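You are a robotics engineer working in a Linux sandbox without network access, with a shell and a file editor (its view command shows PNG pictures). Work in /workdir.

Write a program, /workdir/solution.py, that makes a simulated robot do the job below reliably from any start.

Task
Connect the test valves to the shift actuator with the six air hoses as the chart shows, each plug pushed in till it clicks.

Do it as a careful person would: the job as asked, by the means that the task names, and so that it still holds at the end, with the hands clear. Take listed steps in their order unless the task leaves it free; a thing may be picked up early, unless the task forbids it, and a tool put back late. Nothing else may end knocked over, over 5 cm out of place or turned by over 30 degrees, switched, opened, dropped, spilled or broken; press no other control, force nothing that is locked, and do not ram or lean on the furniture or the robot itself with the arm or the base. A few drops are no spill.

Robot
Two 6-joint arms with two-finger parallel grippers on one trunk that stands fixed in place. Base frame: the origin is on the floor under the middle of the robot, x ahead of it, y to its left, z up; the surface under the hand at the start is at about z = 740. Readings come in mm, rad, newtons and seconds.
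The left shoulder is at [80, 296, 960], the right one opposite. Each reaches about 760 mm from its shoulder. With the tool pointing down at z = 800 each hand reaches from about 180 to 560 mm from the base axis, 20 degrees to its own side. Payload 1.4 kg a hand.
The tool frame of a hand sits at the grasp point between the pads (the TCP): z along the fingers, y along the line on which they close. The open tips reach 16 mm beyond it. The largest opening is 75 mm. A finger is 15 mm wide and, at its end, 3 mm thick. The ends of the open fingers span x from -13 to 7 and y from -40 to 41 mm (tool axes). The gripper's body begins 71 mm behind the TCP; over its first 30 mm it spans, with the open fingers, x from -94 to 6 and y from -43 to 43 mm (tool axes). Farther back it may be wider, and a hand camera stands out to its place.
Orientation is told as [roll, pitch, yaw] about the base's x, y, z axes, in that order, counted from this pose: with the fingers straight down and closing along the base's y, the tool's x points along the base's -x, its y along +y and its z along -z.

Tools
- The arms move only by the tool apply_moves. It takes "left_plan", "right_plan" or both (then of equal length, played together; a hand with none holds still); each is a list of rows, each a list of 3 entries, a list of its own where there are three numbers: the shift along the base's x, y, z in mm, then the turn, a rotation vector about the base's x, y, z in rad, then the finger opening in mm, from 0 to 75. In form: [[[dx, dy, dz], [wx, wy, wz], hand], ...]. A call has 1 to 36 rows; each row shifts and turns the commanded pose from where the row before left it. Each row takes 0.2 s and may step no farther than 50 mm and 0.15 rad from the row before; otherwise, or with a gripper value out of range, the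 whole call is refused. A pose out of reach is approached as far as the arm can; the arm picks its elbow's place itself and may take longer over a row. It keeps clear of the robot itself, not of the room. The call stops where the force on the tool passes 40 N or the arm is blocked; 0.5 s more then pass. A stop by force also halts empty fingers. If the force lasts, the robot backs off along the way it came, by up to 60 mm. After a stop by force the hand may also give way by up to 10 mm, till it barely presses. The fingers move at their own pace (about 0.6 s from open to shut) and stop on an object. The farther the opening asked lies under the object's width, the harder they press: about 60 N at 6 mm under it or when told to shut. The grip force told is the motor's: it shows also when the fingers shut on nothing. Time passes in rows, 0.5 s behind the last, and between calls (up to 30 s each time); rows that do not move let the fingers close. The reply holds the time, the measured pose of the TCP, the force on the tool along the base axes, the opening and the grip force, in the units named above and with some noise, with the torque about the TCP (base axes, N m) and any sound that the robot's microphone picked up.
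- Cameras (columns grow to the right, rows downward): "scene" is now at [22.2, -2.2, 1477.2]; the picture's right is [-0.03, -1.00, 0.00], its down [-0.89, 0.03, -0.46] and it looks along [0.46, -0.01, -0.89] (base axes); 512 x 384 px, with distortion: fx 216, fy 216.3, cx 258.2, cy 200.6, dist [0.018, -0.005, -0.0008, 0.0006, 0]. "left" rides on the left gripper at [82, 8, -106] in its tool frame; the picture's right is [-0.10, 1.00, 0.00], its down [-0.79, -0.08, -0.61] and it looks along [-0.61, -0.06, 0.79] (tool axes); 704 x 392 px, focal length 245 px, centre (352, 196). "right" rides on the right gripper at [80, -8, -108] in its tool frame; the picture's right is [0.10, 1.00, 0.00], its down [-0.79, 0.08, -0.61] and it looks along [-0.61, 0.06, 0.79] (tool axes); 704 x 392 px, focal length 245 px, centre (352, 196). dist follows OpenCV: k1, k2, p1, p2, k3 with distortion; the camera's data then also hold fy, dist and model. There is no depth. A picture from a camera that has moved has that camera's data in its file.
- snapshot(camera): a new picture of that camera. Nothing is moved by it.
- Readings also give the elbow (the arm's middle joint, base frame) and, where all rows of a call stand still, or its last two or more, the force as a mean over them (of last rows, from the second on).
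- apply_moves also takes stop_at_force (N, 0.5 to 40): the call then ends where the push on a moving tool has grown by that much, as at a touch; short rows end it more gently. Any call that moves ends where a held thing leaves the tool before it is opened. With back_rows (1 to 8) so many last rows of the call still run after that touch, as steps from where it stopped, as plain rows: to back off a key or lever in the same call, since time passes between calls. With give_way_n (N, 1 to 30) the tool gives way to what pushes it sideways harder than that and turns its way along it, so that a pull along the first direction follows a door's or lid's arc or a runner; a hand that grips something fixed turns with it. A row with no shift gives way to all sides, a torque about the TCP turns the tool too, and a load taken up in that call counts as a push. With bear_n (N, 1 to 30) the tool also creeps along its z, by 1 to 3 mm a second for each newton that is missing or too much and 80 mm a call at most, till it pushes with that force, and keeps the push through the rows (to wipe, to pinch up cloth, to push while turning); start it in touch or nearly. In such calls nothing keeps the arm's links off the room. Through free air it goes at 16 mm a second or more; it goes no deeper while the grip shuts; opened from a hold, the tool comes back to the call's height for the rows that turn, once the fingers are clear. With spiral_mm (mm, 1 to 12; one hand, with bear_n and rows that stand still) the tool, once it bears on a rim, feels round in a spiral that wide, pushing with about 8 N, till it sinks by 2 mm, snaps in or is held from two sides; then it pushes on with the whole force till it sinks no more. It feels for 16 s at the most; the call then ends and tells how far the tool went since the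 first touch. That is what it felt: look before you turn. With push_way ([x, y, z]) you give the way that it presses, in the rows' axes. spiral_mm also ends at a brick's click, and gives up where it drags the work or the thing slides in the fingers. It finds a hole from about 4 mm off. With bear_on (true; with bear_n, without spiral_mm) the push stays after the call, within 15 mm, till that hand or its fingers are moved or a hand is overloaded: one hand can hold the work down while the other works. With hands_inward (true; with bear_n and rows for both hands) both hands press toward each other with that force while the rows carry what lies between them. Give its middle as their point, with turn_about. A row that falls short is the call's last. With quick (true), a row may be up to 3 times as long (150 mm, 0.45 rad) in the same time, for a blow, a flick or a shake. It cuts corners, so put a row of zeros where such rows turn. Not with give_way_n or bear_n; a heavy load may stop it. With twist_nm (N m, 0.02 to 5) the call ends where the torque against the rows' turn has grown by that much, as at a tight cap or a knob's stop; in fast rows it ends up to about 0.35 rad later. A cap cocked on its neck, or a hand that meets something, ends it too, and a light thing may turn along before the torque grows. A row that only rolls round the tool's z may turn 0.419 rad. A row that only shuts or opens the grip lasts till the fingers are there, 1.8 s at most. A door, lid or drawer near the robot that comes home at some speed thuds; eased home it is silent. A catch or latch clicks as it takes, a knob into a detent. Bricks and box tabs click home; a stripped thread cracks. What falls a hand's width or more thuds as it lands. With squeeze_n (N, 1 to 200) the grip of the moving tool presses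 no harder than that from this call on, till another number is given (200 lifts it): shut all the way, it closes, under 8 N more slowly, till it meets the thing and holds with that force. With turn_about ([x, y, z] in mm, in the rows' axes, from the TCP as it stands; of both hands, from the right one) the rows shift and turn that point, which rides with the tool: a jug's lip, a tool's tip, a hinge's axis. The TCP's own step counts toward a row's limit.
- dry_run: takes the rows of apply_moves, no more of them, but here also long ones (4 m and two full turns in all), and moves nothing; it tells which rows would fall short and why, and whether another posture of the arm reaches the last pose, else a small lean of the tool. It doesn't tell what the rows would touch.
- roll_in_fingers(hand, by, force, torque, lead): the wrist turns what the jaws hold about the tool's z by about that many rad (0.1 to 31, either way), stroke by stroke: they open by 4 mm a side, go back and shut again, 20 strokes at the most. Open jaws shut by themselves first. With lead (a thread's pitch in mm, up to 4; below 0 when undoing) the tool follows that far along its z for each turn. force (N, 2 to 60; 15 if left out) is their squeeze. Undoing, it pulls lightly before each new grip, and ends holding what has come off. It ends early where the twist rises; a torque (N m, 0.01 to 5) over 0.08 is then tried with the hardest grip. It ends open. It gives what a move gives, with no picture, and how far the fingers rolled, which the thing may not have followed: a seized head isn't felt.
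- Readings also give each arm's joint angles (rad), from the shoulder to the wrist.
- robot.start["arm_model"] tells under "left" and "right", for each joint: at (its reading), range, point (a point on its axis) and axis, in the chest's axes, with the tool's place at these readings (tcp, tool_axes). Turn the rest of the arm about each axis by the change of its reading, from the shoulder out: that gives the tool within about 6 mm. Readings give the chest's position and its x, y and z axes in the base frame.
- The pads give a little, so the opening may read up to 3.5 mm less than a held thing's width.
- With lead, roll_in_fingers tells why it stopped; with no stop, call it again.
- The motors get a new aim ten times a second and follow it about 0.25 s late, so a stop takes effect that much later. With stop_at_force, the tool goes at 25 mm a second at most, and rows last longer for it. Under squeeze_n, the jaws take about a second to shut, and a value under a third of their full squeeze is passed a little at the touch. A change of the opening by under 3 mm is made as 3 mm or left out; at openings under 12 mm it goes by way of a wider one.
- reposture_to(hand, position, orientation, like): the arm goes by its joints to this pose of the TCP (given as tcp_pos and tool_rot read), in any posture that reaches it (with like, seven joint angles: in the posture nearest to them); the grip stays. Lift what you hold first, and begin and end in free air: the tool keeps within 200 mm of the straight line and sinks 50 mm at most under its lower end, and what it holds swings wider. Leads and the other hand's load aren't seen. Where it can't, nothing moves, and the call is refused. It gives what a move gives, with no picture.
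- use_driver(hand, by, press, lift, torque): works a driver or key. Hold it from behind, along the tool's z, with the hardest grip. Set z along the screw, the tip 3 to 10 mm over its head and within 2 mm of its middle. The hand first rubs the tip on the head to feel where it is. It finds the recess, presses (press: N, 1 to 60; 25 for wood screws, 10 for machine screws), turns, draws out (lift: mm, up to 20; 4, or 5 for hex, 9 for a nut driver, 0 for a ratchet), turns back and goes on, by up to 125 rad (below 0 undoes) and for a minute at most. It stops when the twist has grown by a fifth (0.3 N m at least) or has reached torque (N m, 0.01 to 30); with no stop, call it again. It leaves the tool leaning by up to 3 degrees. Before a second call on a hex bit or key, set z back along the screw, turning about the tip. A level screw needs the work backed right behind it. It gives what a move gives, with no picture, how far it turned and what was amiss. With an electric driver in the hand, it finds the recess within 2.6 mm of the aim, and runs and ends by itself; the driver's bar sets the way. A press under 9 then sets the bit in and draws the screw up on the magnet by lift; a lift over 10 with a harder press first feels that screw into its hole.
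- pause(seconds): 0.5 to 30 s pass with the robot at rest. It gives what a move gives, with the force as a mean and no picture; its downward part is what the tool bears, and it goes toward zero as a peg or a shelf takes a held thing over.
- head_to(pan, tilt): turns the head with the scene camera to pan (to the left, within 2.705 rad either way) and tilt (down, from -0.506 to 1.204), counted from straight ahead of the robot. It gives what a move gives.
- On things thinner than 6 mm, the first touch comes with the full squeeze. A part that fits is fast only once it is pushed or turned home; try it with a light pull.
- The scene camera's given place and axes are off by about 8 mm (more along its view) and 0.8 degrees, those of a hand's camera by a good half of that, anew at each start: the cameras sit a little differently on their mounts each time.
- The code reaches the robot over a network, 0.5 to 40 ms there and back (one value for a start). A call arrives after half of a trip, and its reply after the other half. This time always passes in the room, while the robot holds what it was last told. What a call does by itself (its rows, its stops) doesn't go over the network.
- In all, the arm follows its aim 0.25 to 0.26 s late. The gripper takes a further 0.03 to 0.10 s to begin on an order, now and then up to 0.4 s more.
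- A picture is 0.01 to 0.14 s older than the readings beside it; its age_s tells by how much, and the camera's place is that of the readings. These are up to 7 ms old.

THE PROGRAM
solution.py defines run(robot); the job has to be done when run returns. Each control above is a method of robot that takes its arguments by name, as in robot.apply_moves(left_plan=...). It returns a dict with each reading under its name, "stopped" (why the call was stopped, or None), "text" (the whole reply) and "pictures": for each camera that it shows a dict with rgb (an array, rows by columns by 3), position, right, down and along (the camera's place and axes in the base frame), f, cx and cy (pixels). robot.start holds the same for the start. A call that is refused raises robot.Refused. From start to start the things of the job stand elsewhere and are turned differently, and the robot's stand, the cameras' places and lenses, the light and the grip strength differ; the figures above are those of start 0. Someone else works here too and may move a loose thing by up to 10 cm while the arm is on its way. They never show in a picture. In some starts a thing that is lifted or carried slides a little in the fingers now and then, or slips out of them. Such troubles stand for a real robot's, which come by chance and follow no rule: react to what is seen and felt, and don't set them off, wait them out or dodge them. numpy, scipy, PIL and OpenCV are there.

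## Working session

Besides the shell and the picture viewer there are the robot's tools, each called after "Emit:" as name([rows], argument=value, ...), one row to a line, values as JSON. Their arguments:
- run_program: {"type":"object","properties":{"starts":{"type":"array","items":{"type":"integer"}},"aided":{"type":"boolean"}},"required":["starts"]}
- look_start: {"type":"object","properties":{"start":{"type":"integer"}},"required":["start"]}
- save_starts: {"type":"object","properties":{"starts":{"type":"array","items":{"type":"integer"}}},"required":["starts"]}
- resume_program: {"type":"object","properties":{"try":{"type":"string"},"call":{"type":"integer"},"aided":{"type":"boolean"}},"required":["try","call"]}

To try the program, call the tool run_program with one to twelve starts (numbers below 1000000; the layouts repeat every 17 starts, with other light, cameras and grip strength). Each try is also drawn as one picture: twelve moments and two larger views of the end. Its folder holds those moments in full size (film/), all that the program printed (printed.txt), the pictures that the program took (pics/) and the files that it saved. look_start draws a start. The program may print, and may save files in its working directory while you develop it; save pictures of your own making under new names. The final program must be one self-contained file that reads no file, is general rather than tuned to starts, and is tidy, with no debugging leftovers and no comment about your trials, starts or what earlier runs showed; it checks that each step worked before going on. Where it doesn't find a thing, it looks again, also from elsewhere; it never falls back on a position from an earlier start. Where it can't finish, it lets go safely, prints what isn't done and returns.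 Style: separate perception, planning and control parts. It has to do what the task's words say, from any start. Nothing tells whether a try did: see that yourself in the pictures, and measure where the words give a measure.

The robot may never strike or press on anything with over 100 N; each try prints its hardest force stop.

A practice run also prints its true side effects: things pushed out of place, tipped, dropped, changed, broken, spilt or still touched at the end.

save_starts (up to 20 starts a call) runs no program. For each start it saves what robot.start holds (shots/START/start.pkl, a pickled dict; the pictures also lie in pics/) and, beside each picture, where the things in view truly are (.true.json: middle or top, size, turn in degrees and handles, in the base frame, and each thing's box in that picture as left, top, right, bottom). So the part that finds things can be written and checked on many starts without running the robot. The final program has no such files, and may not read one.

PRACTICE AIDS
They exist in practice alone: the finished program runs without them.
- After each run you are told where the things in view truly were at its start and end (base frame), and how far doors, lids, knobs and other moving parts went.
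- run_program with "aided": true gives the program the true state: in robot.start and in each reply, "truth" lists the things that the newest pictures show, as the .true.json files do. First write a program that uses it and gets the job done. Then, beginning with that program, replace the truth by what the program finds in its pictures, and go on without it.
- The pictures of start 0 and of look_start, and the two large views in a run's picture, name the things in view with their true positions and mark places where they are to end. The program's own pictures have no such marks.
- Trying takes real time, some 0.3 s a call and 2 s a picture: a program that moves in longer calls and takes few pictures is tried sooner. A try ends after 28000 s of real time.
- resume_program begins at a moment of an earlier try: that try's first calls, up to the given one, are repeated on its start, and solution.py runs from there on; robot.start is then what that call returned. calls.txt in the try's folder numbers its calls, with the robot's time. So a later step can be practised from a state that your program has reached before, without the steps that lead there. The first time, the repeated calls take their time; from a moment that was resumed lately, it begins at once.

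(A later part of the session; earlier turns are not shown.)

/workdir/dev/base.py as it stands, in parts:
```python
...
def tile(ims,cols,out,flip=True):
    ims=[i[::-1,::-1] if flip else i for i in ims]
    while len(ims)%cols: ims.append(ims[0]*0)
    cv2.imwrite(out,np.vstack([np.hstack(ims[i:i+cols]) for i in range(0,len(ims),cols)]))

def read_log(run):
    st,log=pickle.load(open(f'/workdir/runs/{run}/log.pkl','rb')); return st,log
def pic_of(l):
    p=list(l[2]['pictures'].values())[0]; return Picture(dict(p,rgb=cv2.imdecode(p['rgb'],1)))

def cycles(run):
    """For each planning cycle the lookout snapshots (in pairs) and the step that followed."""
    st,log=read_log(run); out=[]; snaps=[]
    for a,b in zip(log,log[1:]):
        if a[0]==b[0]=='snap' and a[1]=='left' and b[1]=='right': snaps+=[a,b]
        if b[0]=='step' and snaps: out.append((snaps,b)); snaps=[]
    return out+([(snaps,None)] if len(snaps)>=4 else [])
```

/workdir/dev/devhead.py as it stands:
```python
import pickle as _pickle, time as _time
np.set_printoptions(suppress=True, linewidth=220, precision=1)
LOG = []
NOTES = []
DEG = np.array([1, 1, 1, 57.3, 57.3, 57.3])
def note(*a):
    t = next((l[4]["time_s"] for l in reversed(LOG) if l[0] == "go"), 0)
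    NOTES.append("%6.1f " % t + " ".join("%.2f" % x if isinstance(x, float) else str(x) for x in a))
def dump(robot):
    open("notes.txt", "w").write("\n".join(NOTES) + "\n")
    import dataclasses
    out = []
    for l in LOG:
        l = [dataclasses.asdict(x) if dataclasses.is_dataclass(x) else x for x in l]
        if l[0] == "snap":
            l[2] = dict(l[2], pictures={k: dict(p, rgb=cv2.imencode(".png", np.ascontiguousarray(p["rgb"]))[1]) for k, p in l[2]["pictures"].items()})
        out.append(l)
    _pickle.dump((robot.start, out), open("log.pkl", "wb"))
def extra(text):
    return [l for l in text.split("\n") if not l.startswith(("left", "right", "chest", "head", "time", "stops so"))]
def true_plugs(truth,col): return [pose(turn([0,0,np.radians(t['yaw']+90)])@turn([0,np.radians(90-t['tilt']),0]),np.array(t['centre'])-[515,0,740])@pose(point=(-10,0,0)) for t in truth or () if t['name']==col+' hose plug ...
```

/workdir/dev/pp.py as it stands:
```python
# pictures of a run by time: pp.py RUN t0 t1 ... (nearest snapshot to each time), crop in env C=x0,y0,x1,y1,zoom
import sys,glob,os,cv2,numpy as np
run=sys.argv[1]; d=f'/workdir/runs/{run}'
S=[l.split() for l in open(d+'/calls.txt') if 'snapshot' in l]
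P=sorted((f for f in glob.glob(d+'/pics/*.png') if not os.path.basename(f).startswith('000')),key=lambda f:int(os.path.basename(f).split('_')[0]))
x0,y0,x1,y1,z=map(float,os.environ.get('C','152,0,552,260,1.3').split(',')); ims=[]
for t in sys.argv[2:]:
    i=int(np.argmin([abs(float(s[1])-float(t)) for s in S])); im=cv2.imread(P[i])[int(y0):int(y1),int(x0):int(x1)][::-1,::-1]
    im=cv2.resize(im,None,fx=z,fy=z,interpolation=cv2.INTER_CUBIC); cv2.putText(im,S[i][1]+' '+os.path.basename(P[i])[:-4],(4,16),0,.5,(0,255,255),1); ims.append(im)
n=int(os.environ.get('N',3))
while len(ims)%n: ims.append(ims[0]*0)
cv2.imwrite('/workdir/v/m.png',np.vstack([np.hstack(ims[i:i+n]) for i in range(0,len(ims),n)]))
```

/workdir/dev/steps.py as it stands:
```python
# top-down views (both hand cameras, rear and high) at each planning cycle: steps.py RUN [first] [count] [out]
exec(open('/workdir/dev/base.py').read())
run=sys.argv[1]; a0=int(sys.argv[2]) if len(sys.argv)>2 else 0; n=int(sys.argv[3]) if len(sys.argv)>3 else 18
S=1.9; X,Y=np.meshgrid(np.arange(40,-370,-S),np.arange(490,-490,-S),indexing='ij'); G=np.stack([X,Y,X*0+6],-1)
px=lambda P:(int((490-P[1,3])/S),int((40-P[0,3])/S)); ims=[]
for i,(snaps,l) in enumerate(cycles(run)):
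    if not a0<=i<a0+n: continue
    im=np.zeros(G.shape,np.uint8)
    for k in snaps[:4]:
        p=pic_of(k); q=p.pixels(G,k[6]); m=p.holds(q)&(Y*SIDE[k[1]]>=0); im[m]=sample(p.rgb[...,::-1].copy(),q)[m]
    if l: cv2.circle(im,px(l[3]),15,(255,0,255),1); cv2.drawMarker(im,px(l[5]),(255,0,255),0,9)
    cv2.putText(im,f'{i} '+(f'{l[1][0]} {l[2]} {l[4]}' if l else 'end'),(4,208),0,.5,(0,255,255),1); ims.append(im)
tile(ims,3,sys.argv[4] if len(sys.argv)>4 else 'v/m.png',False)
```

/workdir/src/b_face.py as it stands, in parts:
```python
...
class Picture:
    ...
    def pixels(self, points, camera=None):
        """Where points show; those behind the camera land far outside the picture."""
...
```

View /workdir/v/m.png

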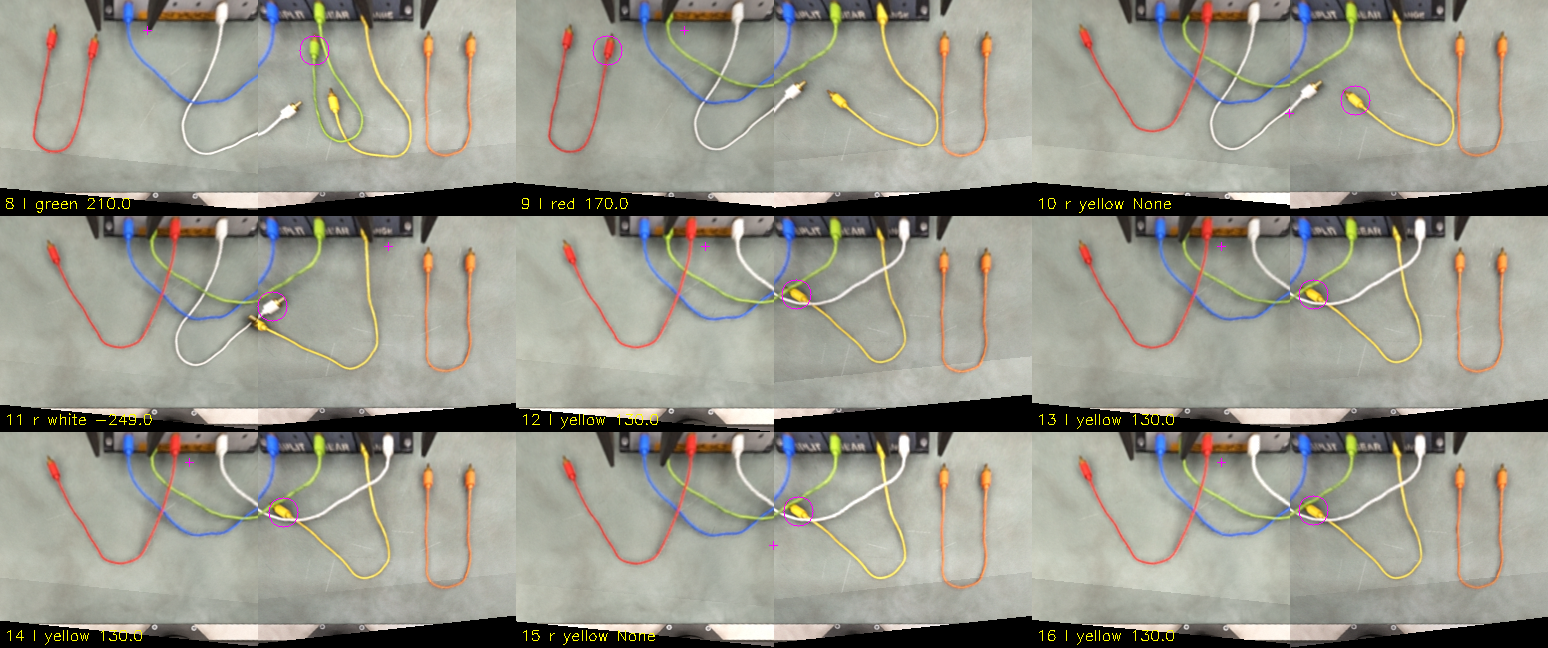

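```bash
cd /workdir && python dev/steps.py 032_start32 0 18; grep " plan \| STEP \|TROUBLE" runs/032_start32/notes.txt | cut -c1-200 | head -44
```

```text
  80.3 plan 17.69 Wl90 Bl250 Gr-131 Wr~330 Gl210 Br-51 Yr-211 Yl130 Wr_-180 Ol-169 Or50 Rr170 Wr-249 Rl-89 | b<w0.2 b<w0.8 g<b0.2 g<w0.4 y<g0.5 w<b0.5 w<g0.7
  80.3 STEP left white [-70.9 102.2] 90.00 [-17.  90.] (0.55, 0, False) 
 134.3 plan 18.26 Bl250 Gr-131 Wr~350 Gl210 Br-51 Yr-211 Yl130 Wr_-180 Ol-169 Rr170 Or50 Wr-249 Rl-89 | b<w0.2 b<w0.8 g<b0.2 g<w0.3 y<g0.5 w<b0.4 w<g0.7
 134.3 STEP left blue [-89.  142.5] 250.00 [-17. 250.] (0.55, 0, False) 
 185.8 plan 15.23 Yr-211 Yl~-170 Gr~-110 Gr-131 Gl210 Br-51 Wr_-120 Yl130 Ol-169 Wr-249 Rr170 Rl-89 Or50 | b<w0.2 b<w0.8 g<b0.2 g<w0.3 y<g0.2 w<b0.5 w<g0.7
 185.8 STEP right yellow [ -74.4 -155.8] -211.00 [ -17. -211.] (0.55, 0, False) 
 229.5 plan 16.29 Gr-131 Yl~-30 Gl210 Yl130 Ol-169 Wr_-120 Wr-249 Br-51 Or50 Rr170 Rl-89 | b<w0.2 b<w0.8 g<b0.2 g<w0.3 y<g0.2 w<g0.7
 229.5 STEP right green [-144.6  -67.2] -131.00 [ -17. -131.] (0.55, 0.25, False) 
 280.9 plan 15.70 Br~130 Yl~-170 Wr~70 Wr_-120 Gl210 Br-51 Yl130 Rr170 Rl-89 Ol-169 Wr-249 Or50 | b<w0.4 b<w0.8 g<b0.2 g<y0.8 g<w0.3 w<b0.5 w<g0.7
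 280.9 STEP left blue [-27.8  56.7] None [-58. 130.] (0.55, 0.0, False) 
 319.5 plan 16.87 Yl~-170 Gl~-50 Wr~-10 Gl210 Wr_-120 Br-51 Yl130 Rr170 Rl-89 Ol-169 Wr-249 Or50 | b<w0.4 b<w0.8 g<b0.2 g<w0.3 y<g0.0 w<g0.7
 319.5 STEP right yellow [-53.4 -81.6] None [ -58. -170.] (0.55, 0.0, False) 
 350.3 plan 18.29 Br~170 Gl~130 Wr_-180 Br-51 Gl210 Rr170 Yl130 Ol-169 Or50 Wr-249 Rl-89 | b<w0.4 b<w0.7 b<w0.8 g<b0.2 g<y0.8 g<w0.3 y<g0.1 w<g0.7
 350.3 STEP left blue [-45.4 124.7] None [-58. 170.] (0.55, 0.0, False) 
 383.2 plan 25.30 Gl~130 Wr_-180 Br-51 Gl210 Rr170 Yl130 Ol-169 Or50 Wr-249 Rl-89 | b<g0.7 b<w0.4 b<w0.6 b<w0.7 b<w0.8 g<b0.2 g<y0.8 g<w0.3 y<g0.2 w<b0.4 w<g0.3
 383.2 STEP left green [-39.   60.3] None [-58. 130.] (0.55, 0.0, False) 
 435.7 plan 19.95 Gl~30 Wr_-180 Br-51 Gl210 Rr170 Yl130 Ol-169 Or50 Wr-249 Rl-89 | b<g0.7 b<w0.4 b<w0.6 b<w0.7 b<w0.8 g<b0.2 g<y0.9 g<w0.3 y<g0.2 w<g0.1 w<g0.3
 435.7 STEP left green [-49.2 124.4] None [-58.  30.] (0.55, 0.0, False) 
 469.9 plan 19.75 Wr_-180 Br-51 Gl210 Rr170 Yl130 Ol-169 Or50 Wr-249 Rl-89 | b<w0.4 b<w0.7 b<w0.9 g<b0.2 g<y0.9 g<w0.3 y<g0.2 w<b0.5 w<g0.3
 469.9 STEP left white [-23.8  73.8] None [-159.5  -71.7] (0.0, 0.0, False) PULL [-99.9 110.4]
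 485.7 TROUBLE the fingers did not close on the hose alone
 498.3 plan 26.05 Br~170 Wr_-60 Br-51 Gl210 Yl130 Wr_-180 Rr-89 Rl170 Ol-169 Or50 Wr-249 | b<w0.4 b<w0.7 b<w0.9 g<b0.2 g<y0.9 g<w0.3 y<g0.2 w<b0.5 w<g0.3
 498.3 STEP left blue [-58.5 109.1] None [-58. 170.] (0.55, 0.0, False) 
 548.1 plan 53.01 Wr_-120 Br-51 Gl210 Rr170 Wr_-180 Yl130 Ol-169 Or50 Wr-249 Rl-89 | b<w0.5 b<w0.6 b<w0.7 b<w0.8 g<b0.2 g<y0.8 g<w0.3 y<g0.2 w<b0.5 w<g0.7
 548.1 STEP left blue [-57.1 154.6] -51.00 [-17. -51.] (0.55, 0, False) 
 614.8 plan 56.12 Gl_-120 Gl~10 Gl210 Rr170 Yl130 Wr_-120 Ol-169 Wr-249 Or50 Rl-89 | g<y0.8 g<w0.3 y<g0.2 w<g0.7 w<g1.0
 614.8 STEP left green [-32.7 -71.4] None [-244.9  -79.9] (0.0, 0.0, True) PULL [-157.7   13.9]
 668.1 plan 20.54 Rr170 Wr~30 Wr_-120 Gl~-90 Gl210 Yl130 Ol-169 Wr-249 Or50 Rl-89 | g<b0.0 g<y0.9 g<w0.0 g<w0.1 g<w0.3 y<g0.3 w<g0.7
 668.1 STEP left red [ 19.3 351.3] 170.00 [-17. 170.] (0.55, 0, False) 
 710.6 plan 22.68 Wr~30 Wr_-120 Gl~-90 Gl210 Yl130 Ol-169 Wr-249 Rr-89 Or50 | g<b0.0 g<y0.9 g<w0.0 g<w0.1 g<w0.3 y<g0.3 w<b1.0 w<g0.7
 710.6 STEP left white [-43.  -15.8] None [-58.  30.] (0.55, 0.0, False) 
 763.1 plan 16.51 Wr_-120 Gl210 Yl130 Ol-169 Wr-249 Rr-89 Or50 | g<b0.1 g<y0.9 g<w0.1 g<w0.3 y<g0.3 w<g0.7
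 763.1 STEP right white [-58.5  31.8] None [-175. -120.] (0.3, 0.0, False) 
 798.7 plan 18.20 Gl~-90 Gl210 Yl130 Ol-169 Wr-249 Rr-89 Or50 | g<y0.8 g<w0.1 g<w0.2 y<g0.2 w<b0.8
 798.7 STEP right green [-77.3 -37.7] None [-58. -90.] (0.55, 0.0, False) 
 825.9 TROUBLE the plug is no longer where it was
 838.3 plan 18.42 Gl~-110 Gl210 Yl130 Ol-169 Wr-249 Rr-89 Or50 | g<y0.8 g<w0.1 g<w0.3 y<g0.2 w<b0.7 w<g0.8
 838.3 STEP right green [-77.  -51.5] None [ -58. -110.] (0.55, 0.0, False) 
 857.4 TROUBLE the fingers did not close on the plug alone
 869.5 plan 24.40 Gl_-120 Rr-89 Gl~10 Gl210 Yl130 Ol-169 Wr-249 Or50 | g<b0.0 g<y0.9 g<w0.2 g<w0.3 y<g0.2 w<b0.8 w<g0.8
 869.5 STEP left green [-78.  -57.1] None [-257.3 -116.2] (0.0, 0.0, True) PULL [-207.1  -26.5]
 909.9 plan 17.88 Wr_-180 Gl~10 Gl210 Yl~10 Yl130 Ol-169 Or50 Wr-249 Rr-89 | g<y0.8 g<w0.0 g<w0.2 y<g0.8
 909.9 STEP right white [-116.   -94.4] None [-175. -180.] (0.3, 0.0, False) 
 939.7 plan 15.65 Wr~290 Gl210 Yl130 Wr_-120 Ol-169 Wr-249 Or50 Rr-89 | g<b0.0 g<y0.8 g<w0.0 g<w0.1 g<w0.8 y<g0.3 y<w0.1 y<w0.7
```

View /workdir/v/m.png

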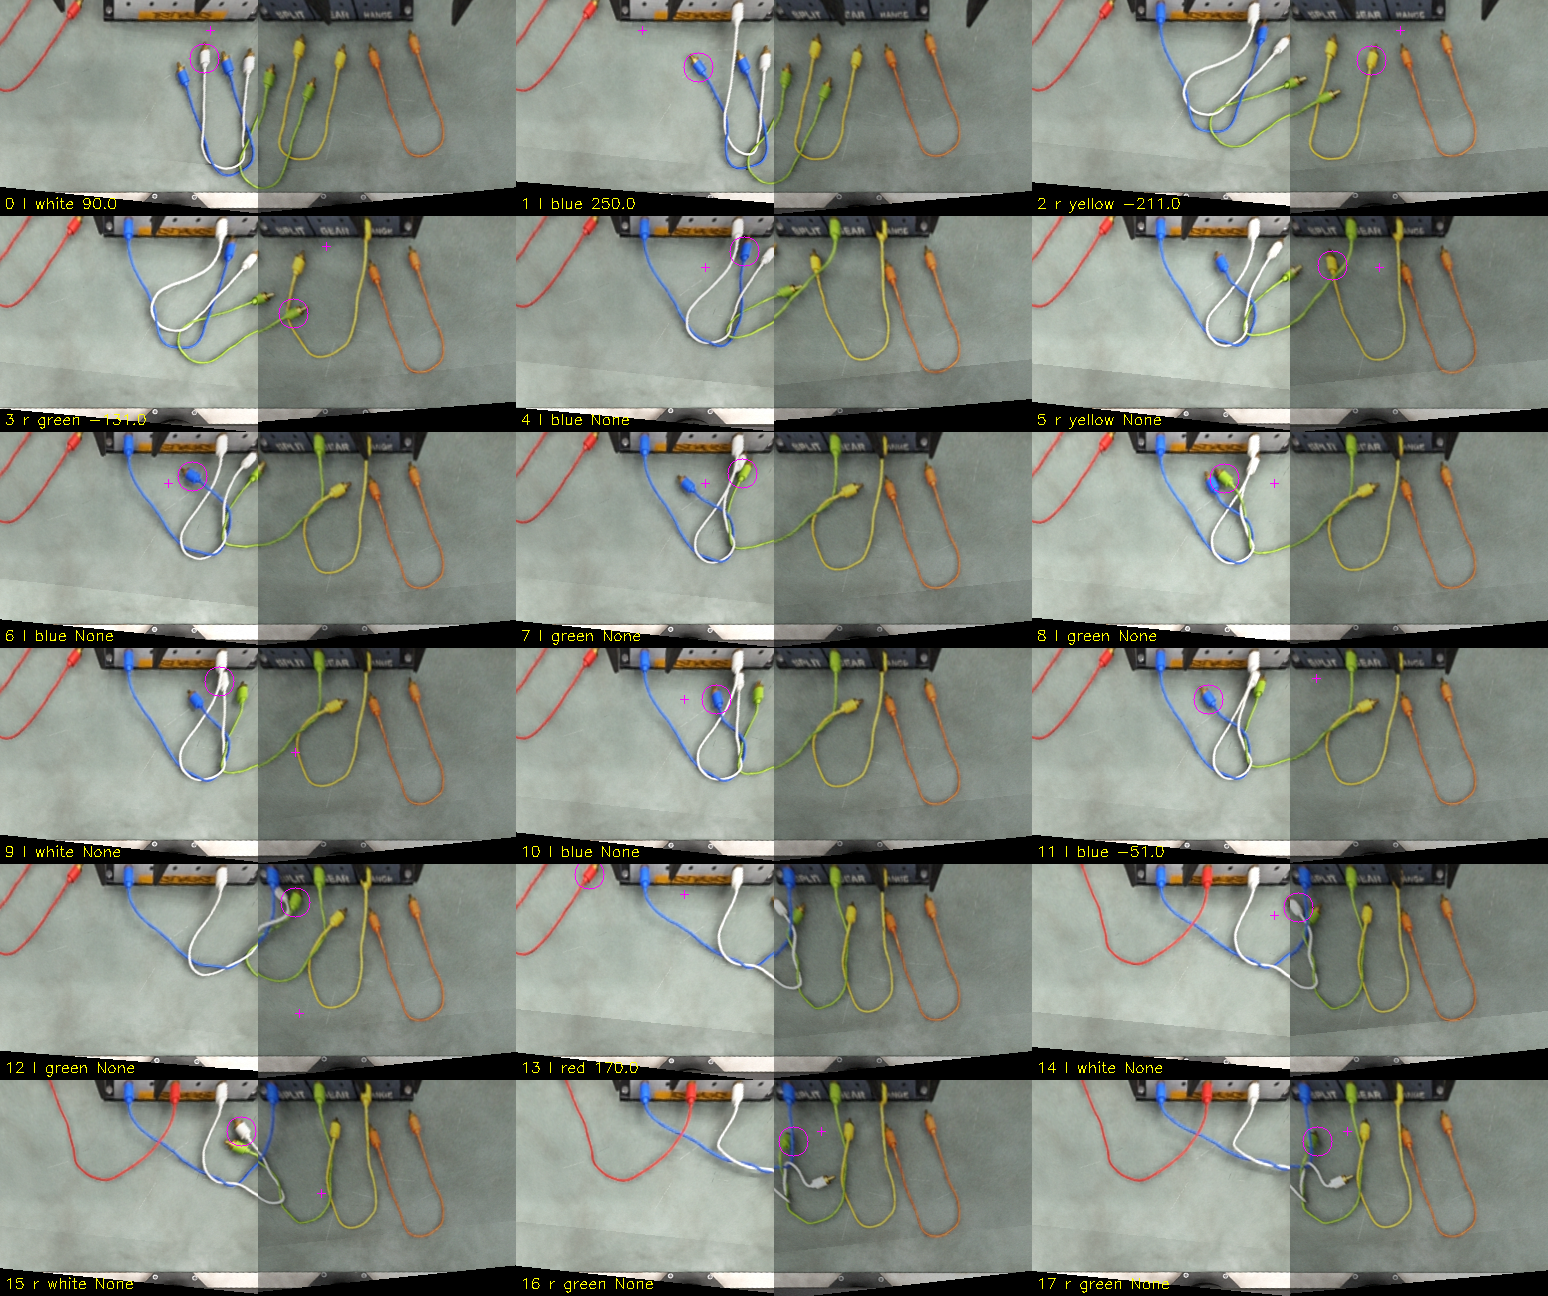

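```bash
cd /workdir && cat > dev/zoom.py <<'EOF'
# zoom.py RUN cycle x0 x1 y0 y1 [scale] : each lookout picture of a cycle, rectified
exec(open('/workdir/dev/base.py').read())
run=sys.argv[1]; C=cycles(run); x0,x1,y0,y1=map(float,sys.argv[3:7]); S=float(sys.argv[7]) if len(sys.argv)>7 else .5
X,Y=np.meshgrid(np.arange(x1,x0,-S),np.arange(y1,y0,-S),indexing='ij'); G=np.stack([X,Y,X*0+4],-1); ims=[]
for n in map(int,sys.argv[2].split(',')):
  for k in C[n][0][:4]:
    if k[1][0] in os.environ.get('H','lr'):
        p=pic_of(k); q=np.float32(p.pixels(G,k[6])); ims.append(cv2.remap(p.rgb[...,::-1].copy(),q[...,0],q[...,1],cv2.INTER_CUBIC))
tile(ims,int(os.environ.get('N',2)),'v/m.png',False)
EOF
H=l python dev/zoom.py 032_start32 0 -330 -40 -150 190 0.45; cp v/m.png v/m1.png; H=l python dev/zoom.py 030_start15 0 -330 -40 -150 190 0.45; python -c "
import cv2,numpy as np
cv2.imwrite('/workdir/v/m.png',np.hstack([cv2.imread('/workdir/v/m1.png')[:,:756],cv2.imread('/workdir/v/m.png')[:,:756]]))"
```

```text
(no output)
```

View /workdir/v/m.png

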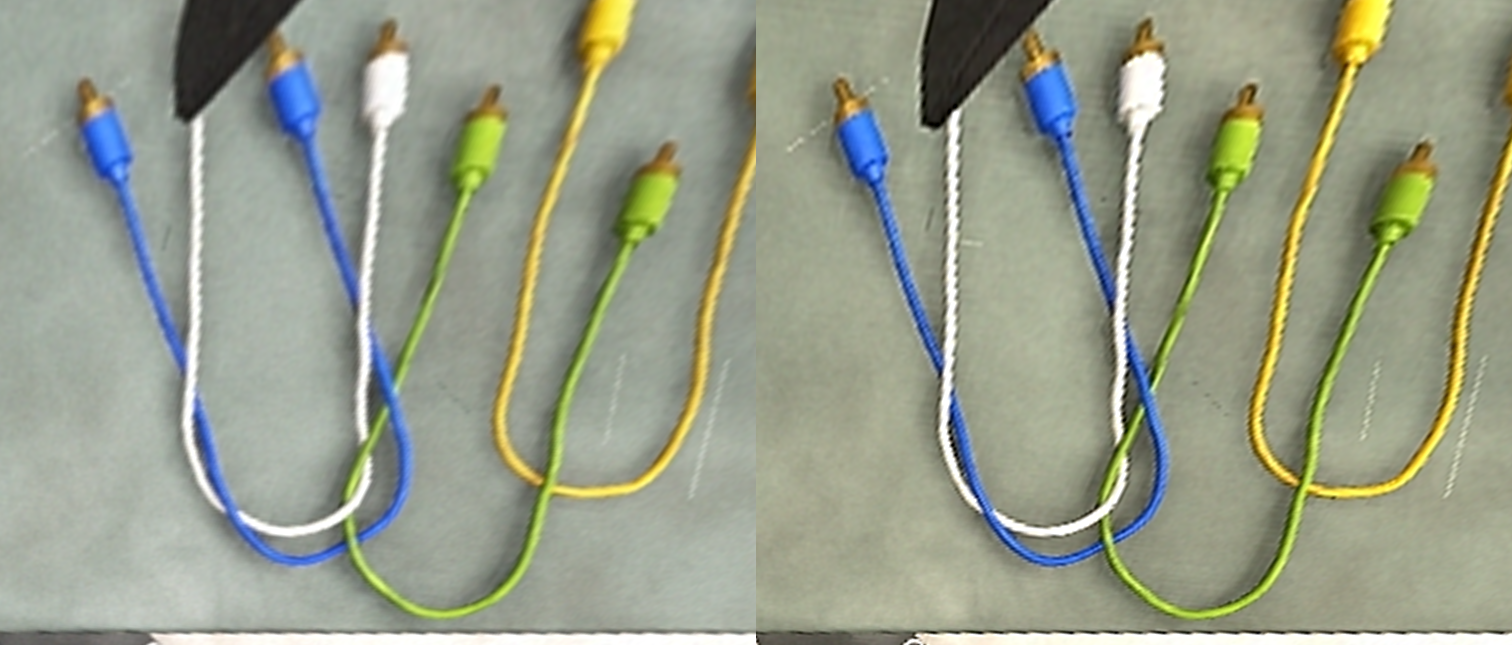

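```bash
cd /workdir && python dev/steps.py 032_start25 0 12 v/m1.png;  python dev/steps.py 032_start31 0 15 v/m2.png; grep " plan " runs/032_start25/notes.txt | cut -c1-200 | head -12;  grep " plan " runs/032_start31/notes.txt | cut -c1-200 | head -14
```

```text
  80.2 plan 7.32 Br250 Gr~30 Yr-211 Wr90 Gl210 Gr-131 Yl130 Wl-249 Ol-169 Bl-51 Rr170 Rl-89 Or50 | 
 144.2 plan 8.02 Yl~10 Wr90 Gl210 Yr-211 Gr-131 Yl130 Wl-249 Br-51 Rr170 Rl-89 Ol-169 Or50 | y<o0.8
 191.3 plan 8.00 Wr90 Gl210 Or~-290 Yr-211 Gr-131 Yl130 Wl-249 Br-51 Rr-89 Rl170 Ol-169 Or50 | y<o0.8
 251.9 plan 8.51 Ol~-250 Yr-211 Gr-131 Gl210 Yl130 Ol-169 Or50 Wr-249 Br-51 Rr170 Rl-89 | g<w0.0 g<w0.2 y<o0.8
 302.5 plan 10.11 Yr~-90 Yr-211 Gr-131 Gl210 Yl130 Ol-169 Or50 Wr-249 Br-51 Rr170 Rl-89 | g<w0.0 g<w0.2 y<o0.7 o<y0.9
 341.3 plan 7.80 Ol-169 Gr~-50 Yr-211 Gr-131 Gl210 Yl130 Or50 Rr170 Rl-89 Wr-249 Br-51 | g<w0.0 g<w0.2 y<o0.7
 389.3 plan 9.20 Yl130 Gr-131 Yr-211 Wr-249 Gl210 Br-51 Rr170 Rl-89 Ol50 | g<w0.0 g<w0.2 y<o0.8
 444.1 plan 9.34 Ol~-290 Yr~-30 Gr-131 Yr-211 Wr-249 Gl210 Br-51 Rr170 Ol50 Rl-89 | g<y0.9 g<w0.0 g<w0.2 y<o0.8 w<y0.1 w<o0.1
 485.2 plan 10.00 Ol~-330 Yr~-30 Gr-131 Yr-211 Wr-249 Gl210 Br-51 Rr170 Ol50 Rl-89 | g<y0.9 g<w0.0 g<w0.2 y<o0.8 w<y0.1
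 516.5 plan 10.00 Ol~-410 Yr~10 Gr~-50 Gr-131 Yr-211 Wr-249 Gl210 Br-51 Rr170 Rl-89 Ol50 | g<y1.0 g<w0.0 g<w0.2 y<o0.8 w<y0.1
 548.8 plan 9.79 Gr~-30 Gr-131 Gl210 Ol50 Yr-211 Wr-249 Br-51 Rr170 Rl-89 | g<w0.0 g<w0.2 w<y0.1
 582.5 plan 8.73 Yr-211 Gr-131 Wr-249 Gl210 Br-51 Rr170 Rl-89 Ol50 | g<y0.8 g<w0.0 g<w0.2 w<y0.1 w<o0.1
  80.5 plan 11.24 Wr90 Gr~10 Yr-211 Bl250 Yl~-350 Gr-131 Br~250 Wl-249 Gl210 Br-51 Yl130 Rr170 Rl-89 Ol-169 Or50 | y<g0.3 y<g0.5 y<g0.5 w<g0.5
 134.5 plan 7.93 Gr~50 Yr-211 Yl_0 Bl250 Gr-131 Wr-249 Gl~170 Br-51 Gl210 Rr170 Yl130 Ol-169 Rl-89 Or50 | y<g0.3 y<g0.5 w<g0.5
 191.3 plan 8.46 Yr-211 Yl~-350 Gr-131 Wr-249 Br~130 Bl250 Gl210 Br-51 Rr170 Yl130 Ol-169 Rl-89 Or50 | y<g0.3 w<g0.5
 234.0 plan 7.41 Yl~-350 Gr-131 Wr-249 Br~130 Bl250 Gl210 Br-51 Rr170 Yl130 Ol-169 Rl-89 Or50 | w<g0.5
 267.9 plan 5.69 Gr-131 Wr-249 Br~130 Bl250 Gl210 Br-51 Rr170 Yl130 Ol-169 Rl-89 Or50 | w<g0.5
 316.9 plan 7.53 Bl250 Wr-249 Gl~170 Br-51 Gl210 Rr170 Yl130 Rl-89 Ol-169 Or50 | w<g0.4
 359.5 plan 6.61 Wr~50 Wr-249 Gl~170 Br-51 Gl210 Rr170 Yl130 Rl-89 Ol-169 Or50 | w<g0.4
 391.4 plan 6.79 Wr~110 Wr-249 Gl~170 Br-51 Gl210 Rr170 Yl130 Rl-89 Ol-169 Or50 | w<g0.3
 423.7 plan 7.48 Wr-249 Gl~170 Br-51 Gl210 Rr170 Yl130 Rl-89 Ol-169 Or50 | w<g0.3
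 479.0 plan 4.78 Gl~170 Br-51 Gl210 Rr170 Rl-89 Yl130 Ol-169 Or50 | g<w0.2 g<w0.9 y<w1.0 o<y0.0
 514.7 plan 5.94 Gl_120 Gl~170 Br-51 Yl130 Ol-169 Gl210 Rr170 Rl-89 Or50 | g<w0.3 g<w0.8 y<w1.0
 547.3 plan 4.56 Gl~170 Br-51 Gl210 Rr170 Rl-89 Yl130 Ol-169 Or50 | g<w0.4 g<w0.8 y<w1.0
 584.3 plan 3.74 Br-51 Gl210 Rr170 Rl-89 Yl130 Ol-169 Or50 | g<w0.3 g<w0.8 y<w1.0 o<y0.0
 631.5 plan 3.39 Gl210 Rr170 Yl130 Ol-169 Rl-89 Or50 | g<b0.4 g<w0.3 g<w0.8 y<w1.0
```

View /workdir/v/m1.png

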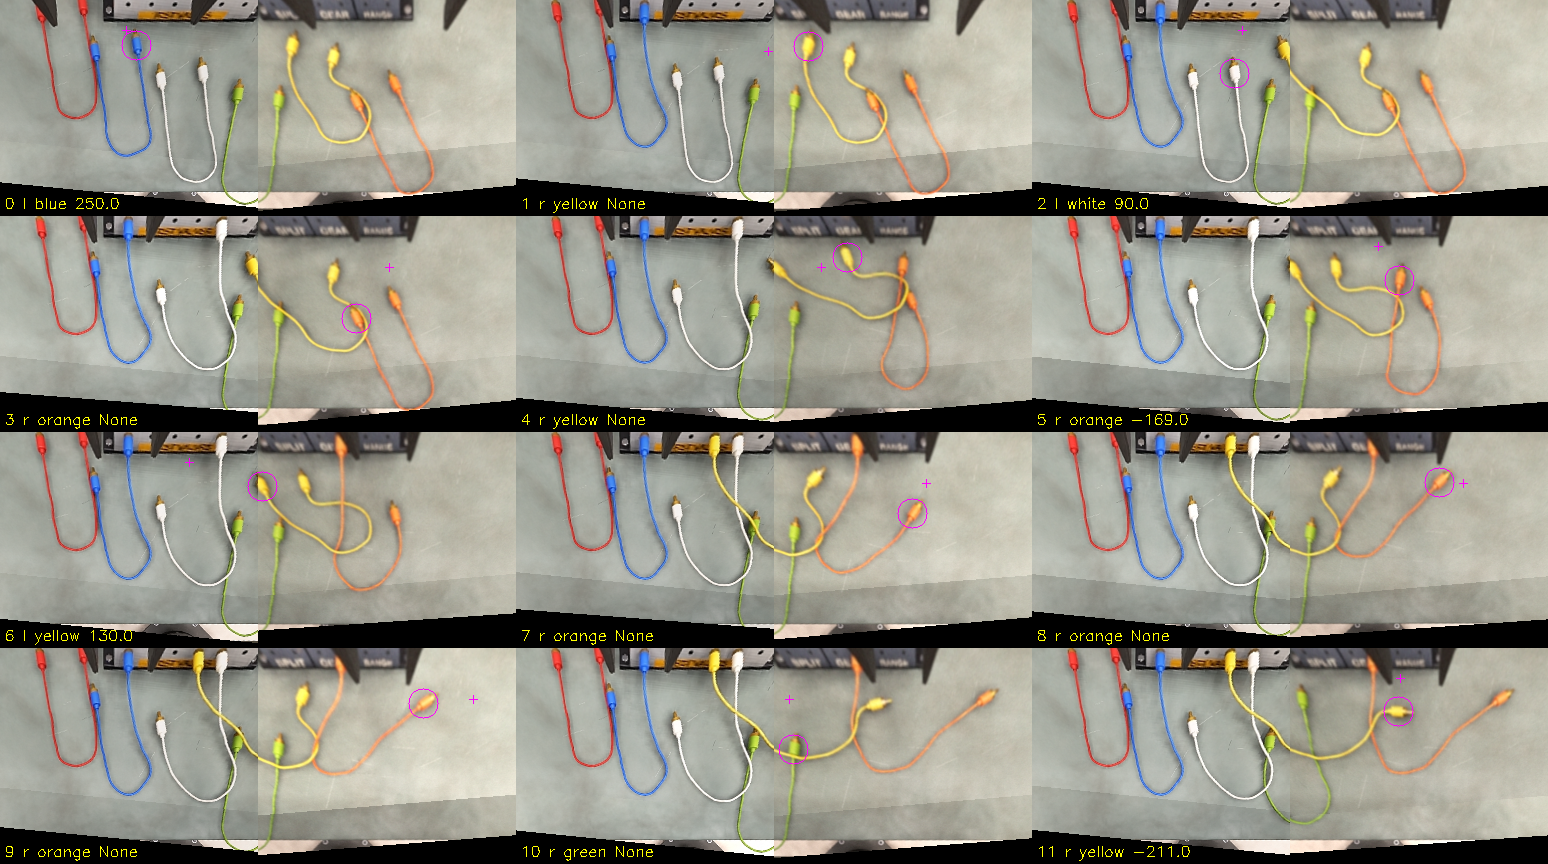

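View /workdir/v/m2.png

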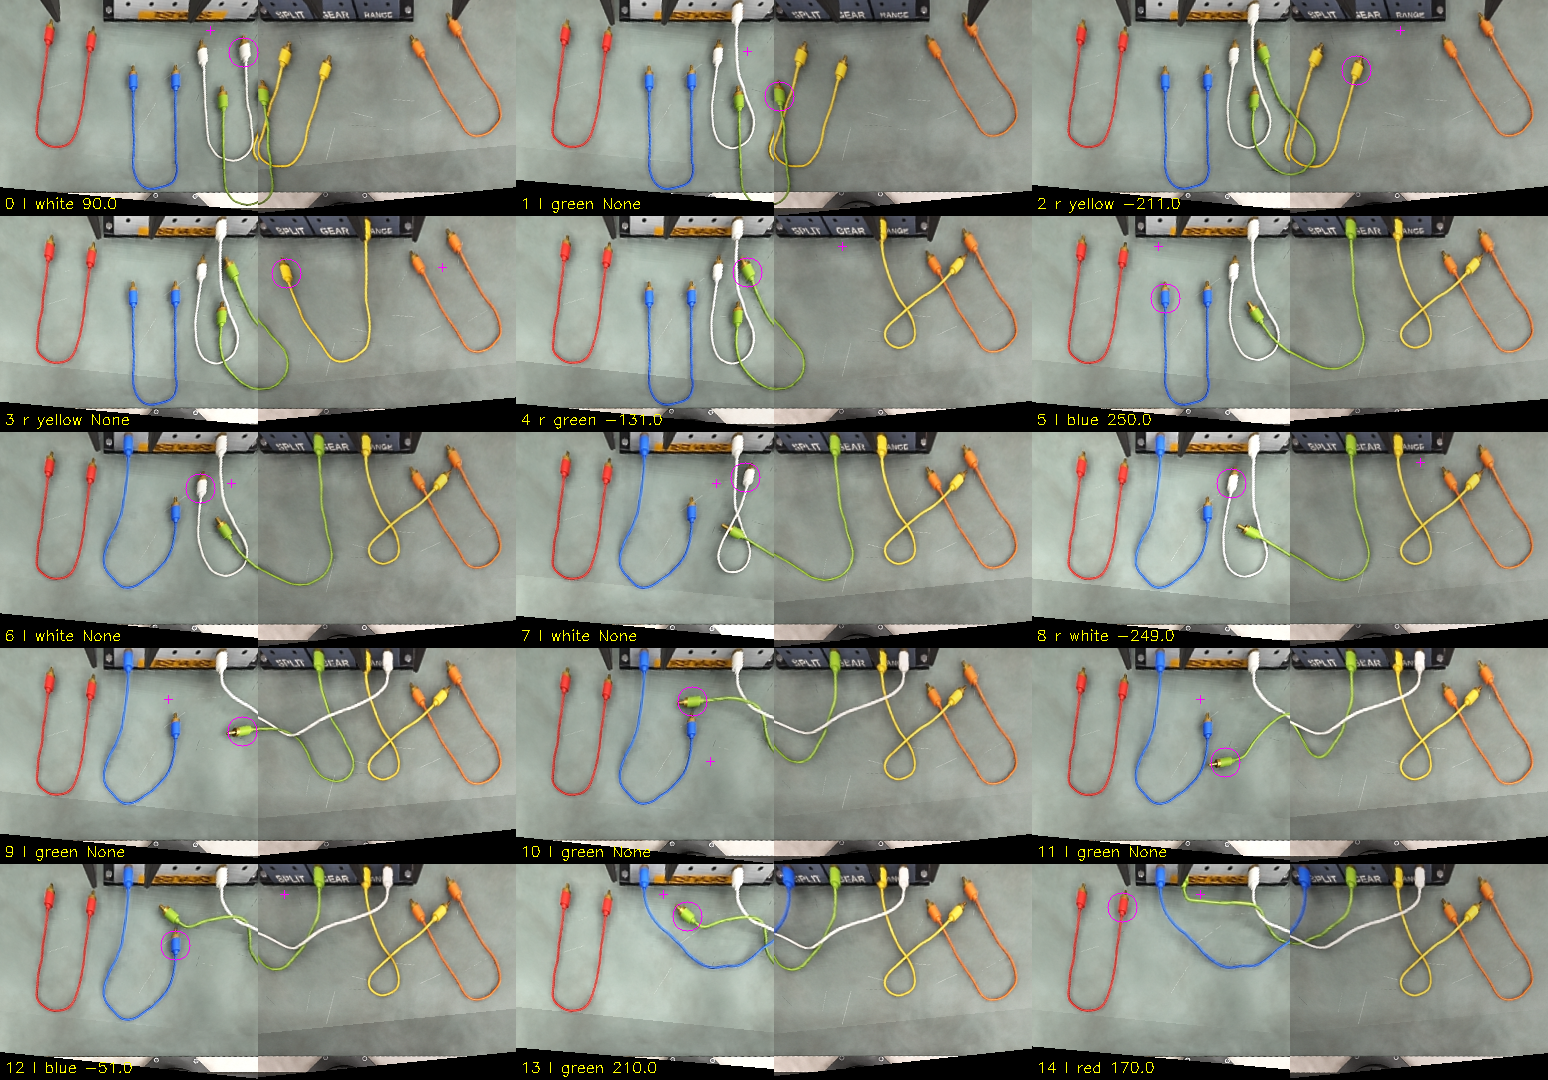

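```bash
cd /workdir && H=r N=4 python dev/zoom.py 032_start20 12,13 -170 -50 -110 10 0.3 && grep "loose\|hover\|STEP\|TROUBLE" runs/032_start20/notes.txt | sed -n '38,56p' | cut -c1-220; tail -22 runs/032_start32/notes.txt | grep -v " look " | cut -c1-250; grep -n "STEP\|TROUBLE" runs/032_start32/notes.txt | tail -12 | cut -c1-200
```

```text
 583.5 STEP left yellow [-108.8  -42.8] 130.00 [-17. 130.] (0.55, 0, False) 
 595.4 hover 0.54 cover green [(0, 0), (-12, 0), (-22, -11)] 1.00 [ -7.7  -9.1  -0.5   0.4   0.6 178.1] [-3.  -3.5 -0.5 -0.2  0.1 -1.3]
 595.4 TROUBLE a pose is out of reach
 611.7 loose [('orange', [-51, -322], 0, 0.79, None), ('red', [-35, 391], 23, 0.67, None), ('orange', [-52, -402], 0, 0.63, None), ('yellow', [-110, -45], -123, 0.48, None)]
 611.7 STEP left yellow [-109.9  -44.9] 130.00 [-17. 130.] (0.55, 0, False) 
 623.6 hover 0.60 cover green [(0, 0), (-12, 0), (12, 0)] 1.00 [ -6.3  -7.6  -0.5   0.1   0.2 178.5] [-2.8 -4.1 -0.6 -0.2  0.1 -1.3]
 623.6 TROUBLE a pose is out of reach
 640.0 loose [('orange', [-52, -322], -1, 0.77, None), ('red', [-35, 391], 25, 0.65, None), ('orange', [-52, -402], 0, 0.56, None), ('yellow', [-112, -48], -123, 0.46, None)]
 640.0 STEP left yellow [-112.2  -48.1] 130.00 [-17. 130.] (0.55, 0, False) 
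 652.1 hover 0.59 cover green [(0, 0), (-12, 0), (12, 0)] 1.00 [ -4.3  -4.7  -1.   -0.6  -0.9 178.3] [-3.1 -4.4 -0.9  0.3 -0.2 -1.5]
 652.1 TROUBLE a pose is out of reach
 668.4 loose [('orange', [-52, -320], 0, 0.78, None), ('orange', [-52, -402], 0, 0.65, None), ('red', [-35, 390], 23, 0.64, None), ('yellow', [-111, -47], 56, 0.46, None)]
 668.4 STEP right yellow [-111.1  -47. ] None [-175.    0.] (0.55, 0.0, False) 
 675.3 hover 0.45 cover None [(0, 0), (0, 11), (12, 11)] -1.00 [  -1.4   -1.4    0.1    0.2    0.3 -179.3] [  1.   -0.1   0.1  -0.5  -0.8 179.9]
 675.3 TROUBLE a pose is out of reach
 688.2 loose [('orange', [-53, -400], -3, 0.78, None), ('orange', [-51, -321], 0, 0.76, None), ('red', [-35, 391], 23, 0.68, None), ('yellow', [-110, -45], -123, 0.47, None)]
 688.2 STEP left yellow [-109.9  -44.8] 130.00 [-17. 130.] (0.55, 0, False) 
 700.2 hover 0.58 cover green [(0, 0), (-12, 0), (12, 0)] 1.00 [ -5.   -7.7  -0.5   0.2   0.3 179. ] [-1.5 -4.1 -0.6 -0.2  0.1 -1.3]
 700.2 TROUBLE a pose is out of reach
1349.4 loose [('orange', [-47, -297], 18, 0.83, None), ('red', [63, 406], 33, 0.71, None), ('orange', [-73, -222], 19, 0.67, None), ('yellow', [-50, -114], -81, 0.51, None)]
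1358.3 loose [('orange', [-47, -297], 18, 0.83, None), ('red', [52, 421], 31, 0.78, None), ('orange', [-73, -222], 19, 0.67, None), ('yellow', [-50, -114], -81, 0.51, None), ('orange', [-58, -235], 22, 0.49, 'white'), ('yellow', [-38, -94], 124, 0.46
1366.5 loose [('orange', [-47, -297], 17, 0.9, None), ('orange', [-74, -221], 19, 0.86, None), ('red', [52, 421], 31, 0.78, None), ('red', [66, 406], 32, 0.61, None), ('yellow', [-47, -112], -96, 0.58, None), ('orange', [-58, -235], 22, 0.49, 'white'
1366.5 stuck yellow Place(x=-47.0, y=-112.0, heading=np.float64(-1.67), seated=False) boxed 0
1366.5 plan 43.86 Yl130 Rr-89 Wr_-180 Ol-169 Or50 Wr-249 | w<b0.6 w<b0.9 w<g0.4 w<r0.8 w<r0.8
1366.5 STEP left red [ 52.1 421.5] -89.00 [-17. -89.] (0.55, 0, False) 
1375.9 hover 0.73 cover None [(0, 0), (0, 11), (-12, 0)] -1.00 [  1.  -13.   -1.2   0.   -0.1   0.1] [-5.4  6.8 -1.9 -0.1  0.2 -0.6]
1381.5 near 0.95 [ 0.8 -1.4 -3.9 -0.1  0.1  0.4] [-4.5  5.4 -5.8 -0.2  0.3 -0.2] tool [ 3.7  2.7  0.9 -0.1 -0.8 -0.4]
1384.8 down 0 [-5.  -5.  -4.3  0.8 -0.9  0.1]
1384.8 TROUBLE something is in the fingers' way
1396.3 home [(250, 0.71, 1), (-51, 0.5, 1), None, (-131, 0.67, 1), None, None, None, (-211, 0.52, 0), (90, 0.64, 1), None, None, None]
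1396.3 home [(250, 0.7, 1), (-51, 0.47, -2), (210, 0.71, 0), (-131, 0.59, -1), (170, 0.72, 1), None, None, (-211, 0.79, 1), (90, 0.62, 1), None, None, None]
438: 939.7 STEP left white [-117.8 -158.3] None [-58. 290.] (0.55, 0.0, False) 
456: 996.8 STEP right green [-114.6   90.3] None [-58.  50.] (0.55, 0.0, False) 
474:1057.0 STEP left green [-59.6  50.2] 210.00 [-17. 210.] (0.55, 0, False) 
512:1121.4 STEP right yellow [ -66.  -120.5] None [ -58. -170.] (0.0, 0.0, False) 
516:1140.1 TROUBLE something is in the fingers' way
523:1153.4 STEP left white [-92.2 208.6] None [-175. -180.] (0.55, 0.0, False) 
534:1206.9 TROUBLE something is in the fingers' way
541:1221.9 STEP left white [-99.1 213.4] None [-58. 410.] (0.0, -0.5, False) 
555:1274.5 STEP left white [-69.3 349.7] None [-175. -180.] (0.55, 0.0, False) 
567:1324.4 TROUBLE stopped in row 7 (left hand): the arm was blocked; the commanded pose is now the measured one
585:1366.5 STEP left red [ 52.1 421.5] -89.00 [-17. -89.] (0.55, 0, False) 
591:1384.8 TROUBLE something is in the fingers' way
```

View /workdir/v/m.png

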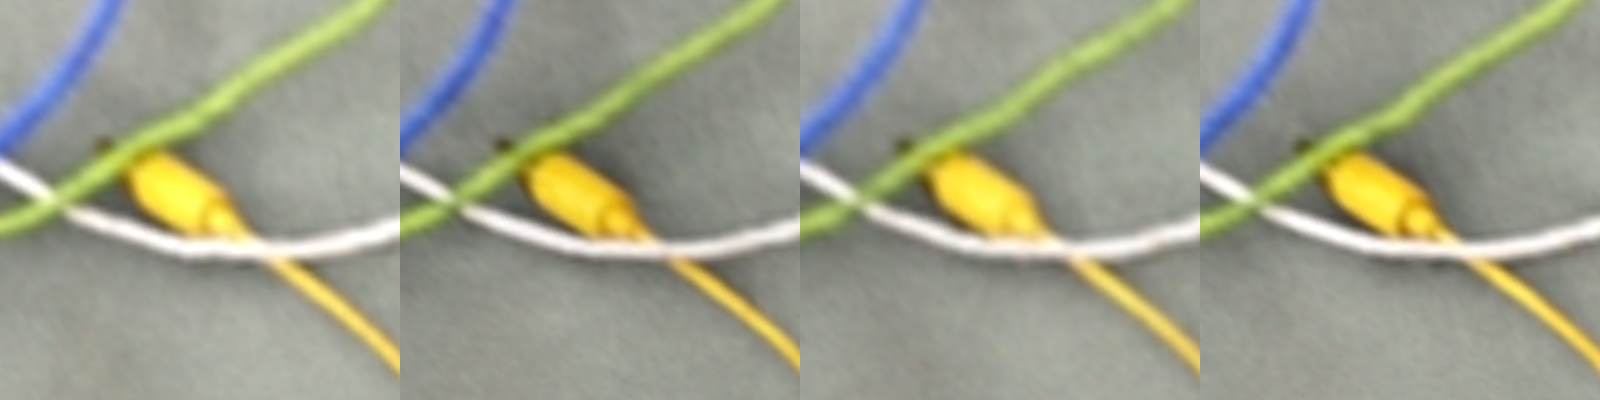

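```bash
cd /workdir && sed -n '555,568p' runs/032_start32/notes.txt | cut -c1-200; python - <<'EOF'
exec(open('/workdir/dev/base.py').read())
st,log=read_log('032_start32')
for l in log:
    if l[0]=='go' and 1296<l[4]['time_s']<1345:
        r=l[4]; h=l[1]; print(r['time_s'],h,r[h+'_gripper_width'],np.array(r[h+'_tcp_pos'])-[515,0,740],np.array(r[h+'_ft_force']),np.round(r[h+'_joint angles'],2),r['stopped'])
EOF
C=100,0,604,392,1 python dev/pp.py 032_start32 1283 1290 1303 1308 1336 1375
```

```text
1274.5 STEP left white [-69.3 349.7] None [-175. -180.] (0.55, 0.0, False) 
1286.6 look 1074 None
1286.6 hover 0.57 cover None [(0, 0), (0, 11), (12, 0)] -1.00 [ -9.1   2.3  -1.    0.1  -0.1 -22.2] [ -1.3   3.3  -8.7  21.8 -13.7   5.5]
1292.8 look 1080 None
1292.8 near 0.16 [-3.4  1.9 -0.1 -0.   0.   0.9] [-12.4   8.1  -8.8  20.5 -15.6  17.2] tool [ 5.5  1.6 -5.   0.4  0.  -0.9]
1295.9 down 0 [-1.7 -2.2 -0.7  0.3 -0.2 -0.3]
1303.8 look 1092 None
1303.8 hover 0.64 cover None [] -0.00 [-4.  -1.8 -0.5  0.   0.  22.1] [-0.9  2.8 -9.4 25.9 -6.5 13.4]
1307.2 look 1095 None
1307.2 near 0.27 [-3.2  0.4 -4.1  0.1 -0.   0.2] [ -4.1   3.2 -13.5  26.   -6.5  13.6] tool [ 5.  -2.1  2.5 -0.2 -0.4 -0.2]
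1309.2 down 0 [ 0.3 -0.8  0.2  0.4 -0.1 -0.2]
1310.5 width 15.30
1324.4 TROUBLE stopped in row 7 (left hand): the arm was blocked; the commanded pose is now the measured one
1335.7 look 1113 (13, array([ 1.4, -0.5, -1.9, -0.2, -0.3,  0.2]))
1297.2 left 12.0 [-76.9 343.6  25.6] [-1.1  0.3  1.6] [0.  0.6 0.  2.1 0.2 2.1 1.1] None
1298.6 left 12.0 [-84.4 348.7  26.4] [ 3.5 -1.5 -1.6] [-0.   0.5  0.   2.1  0.2  2.   1. ] None
1299.9 left 25.2 [-84.9 348.9  26.2] [ 2.8 -0.8 -1.7] [-0.   0.5  0.   2.1  0.2  2.   1. ] None
1301.7 left 25.2 [-99.5 327.9  62.9] [ 3.   0.2 -1.3] [0.1 0.4 0.  2.1 0.3 2.1 1.1] None
1303.8 left 25.2 [-85.4 354.5 100.4] [-4.8 -0.4  0.1] [-0.1  0.4  0.   1.8  0.7  1.8  1. ] None
1307.2 left 25.2 [-83.9 331.7  44.7] [-0.1 -2.   2.3] [0.1 0.6 0.  2.  0.6 2.1 1.5] None
1309.2 left 25.2 [-82.9 347.   23.9] [-0.4 -0.4  0.7] [0.  0.6 0.  2.  0.5 2.1 1.5] None
1310.5 left 15.3 [-83.2 347.1  23.6] [-0.6  0.4  1.5] [0.  0.6 0.  2.  0.5 2.1 1.5] None
1317.9 left 15.3 [-163.2 -126.9   33.4] [ 0.7 13.3  3.9] [1.1 0.9 0.  1.3 0.5 2.  0.5] None
1320.6 left 15.3 [-162.  -152.    32.8] [ 0.9 20.1  8.6] [1.1 1.  0.  1.3 0.5 1.9 0.5] None
1322.0 left 29.7 [-166.9 -164.7   31. ] [ 1.1 17.9  8.4] [1.1 1.  0.  1.3 0.4 1.9 0.5] None
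1324.4 left 29.7 [-165.6 -148.4   66. ] [ 0.9  1.2 -0.1] [1.1 0.9 0.  1.2 0.6 1.9 0.5] stopped in row 7 (left hand): the arm was blocked; the commanded pose is now the measured one
1325.6 left 29.7 [-165.  -147.7   66. ] [ 0.8  2.  -0.5] [1.1 0.9 0.  1.2 0.6 1.9 0.5] None
1327.5 left 29.7 [-165.9 -136.9  116. ] [ 0.8  2.9 -2.9] [1.1 0.9 0.  1.1 0.8 1.9 0.5] None
1331.4 left 30.6 [-220.7  210.2  280.6] [ 5.2 -3.6 -5.9] [ 0.3 -0.1  0.   1.7  1.3  1.5  0.4] None
1333.1 left 30.6 [-234.2  228.7  262.3] [ 6.1 -4.1 -5.4] [ 0.2 -0.1  0.   1.8  1.3  1.6  0.3] None
1335.7 right 27.9 [-251.  -236.4  278.7] [-0.6 -1.1 -2.3] [ 0.3 -0.1  0.   1.7  1.4  1.6  0.2] None
1338.0 left 30.6 [-208.2  260.1  273.1] [ 6.9 -6.6 -9.2] [ 0.1 -0.1  0.   1.8  1.3  1.6  0.2] None
1339.7 right 27.9 [-203.  -268.7  268.1] [-0.8  1.   1.4] [ 0.1 -0.1  0.   1.8  1.3  1.6  0.1] None
```

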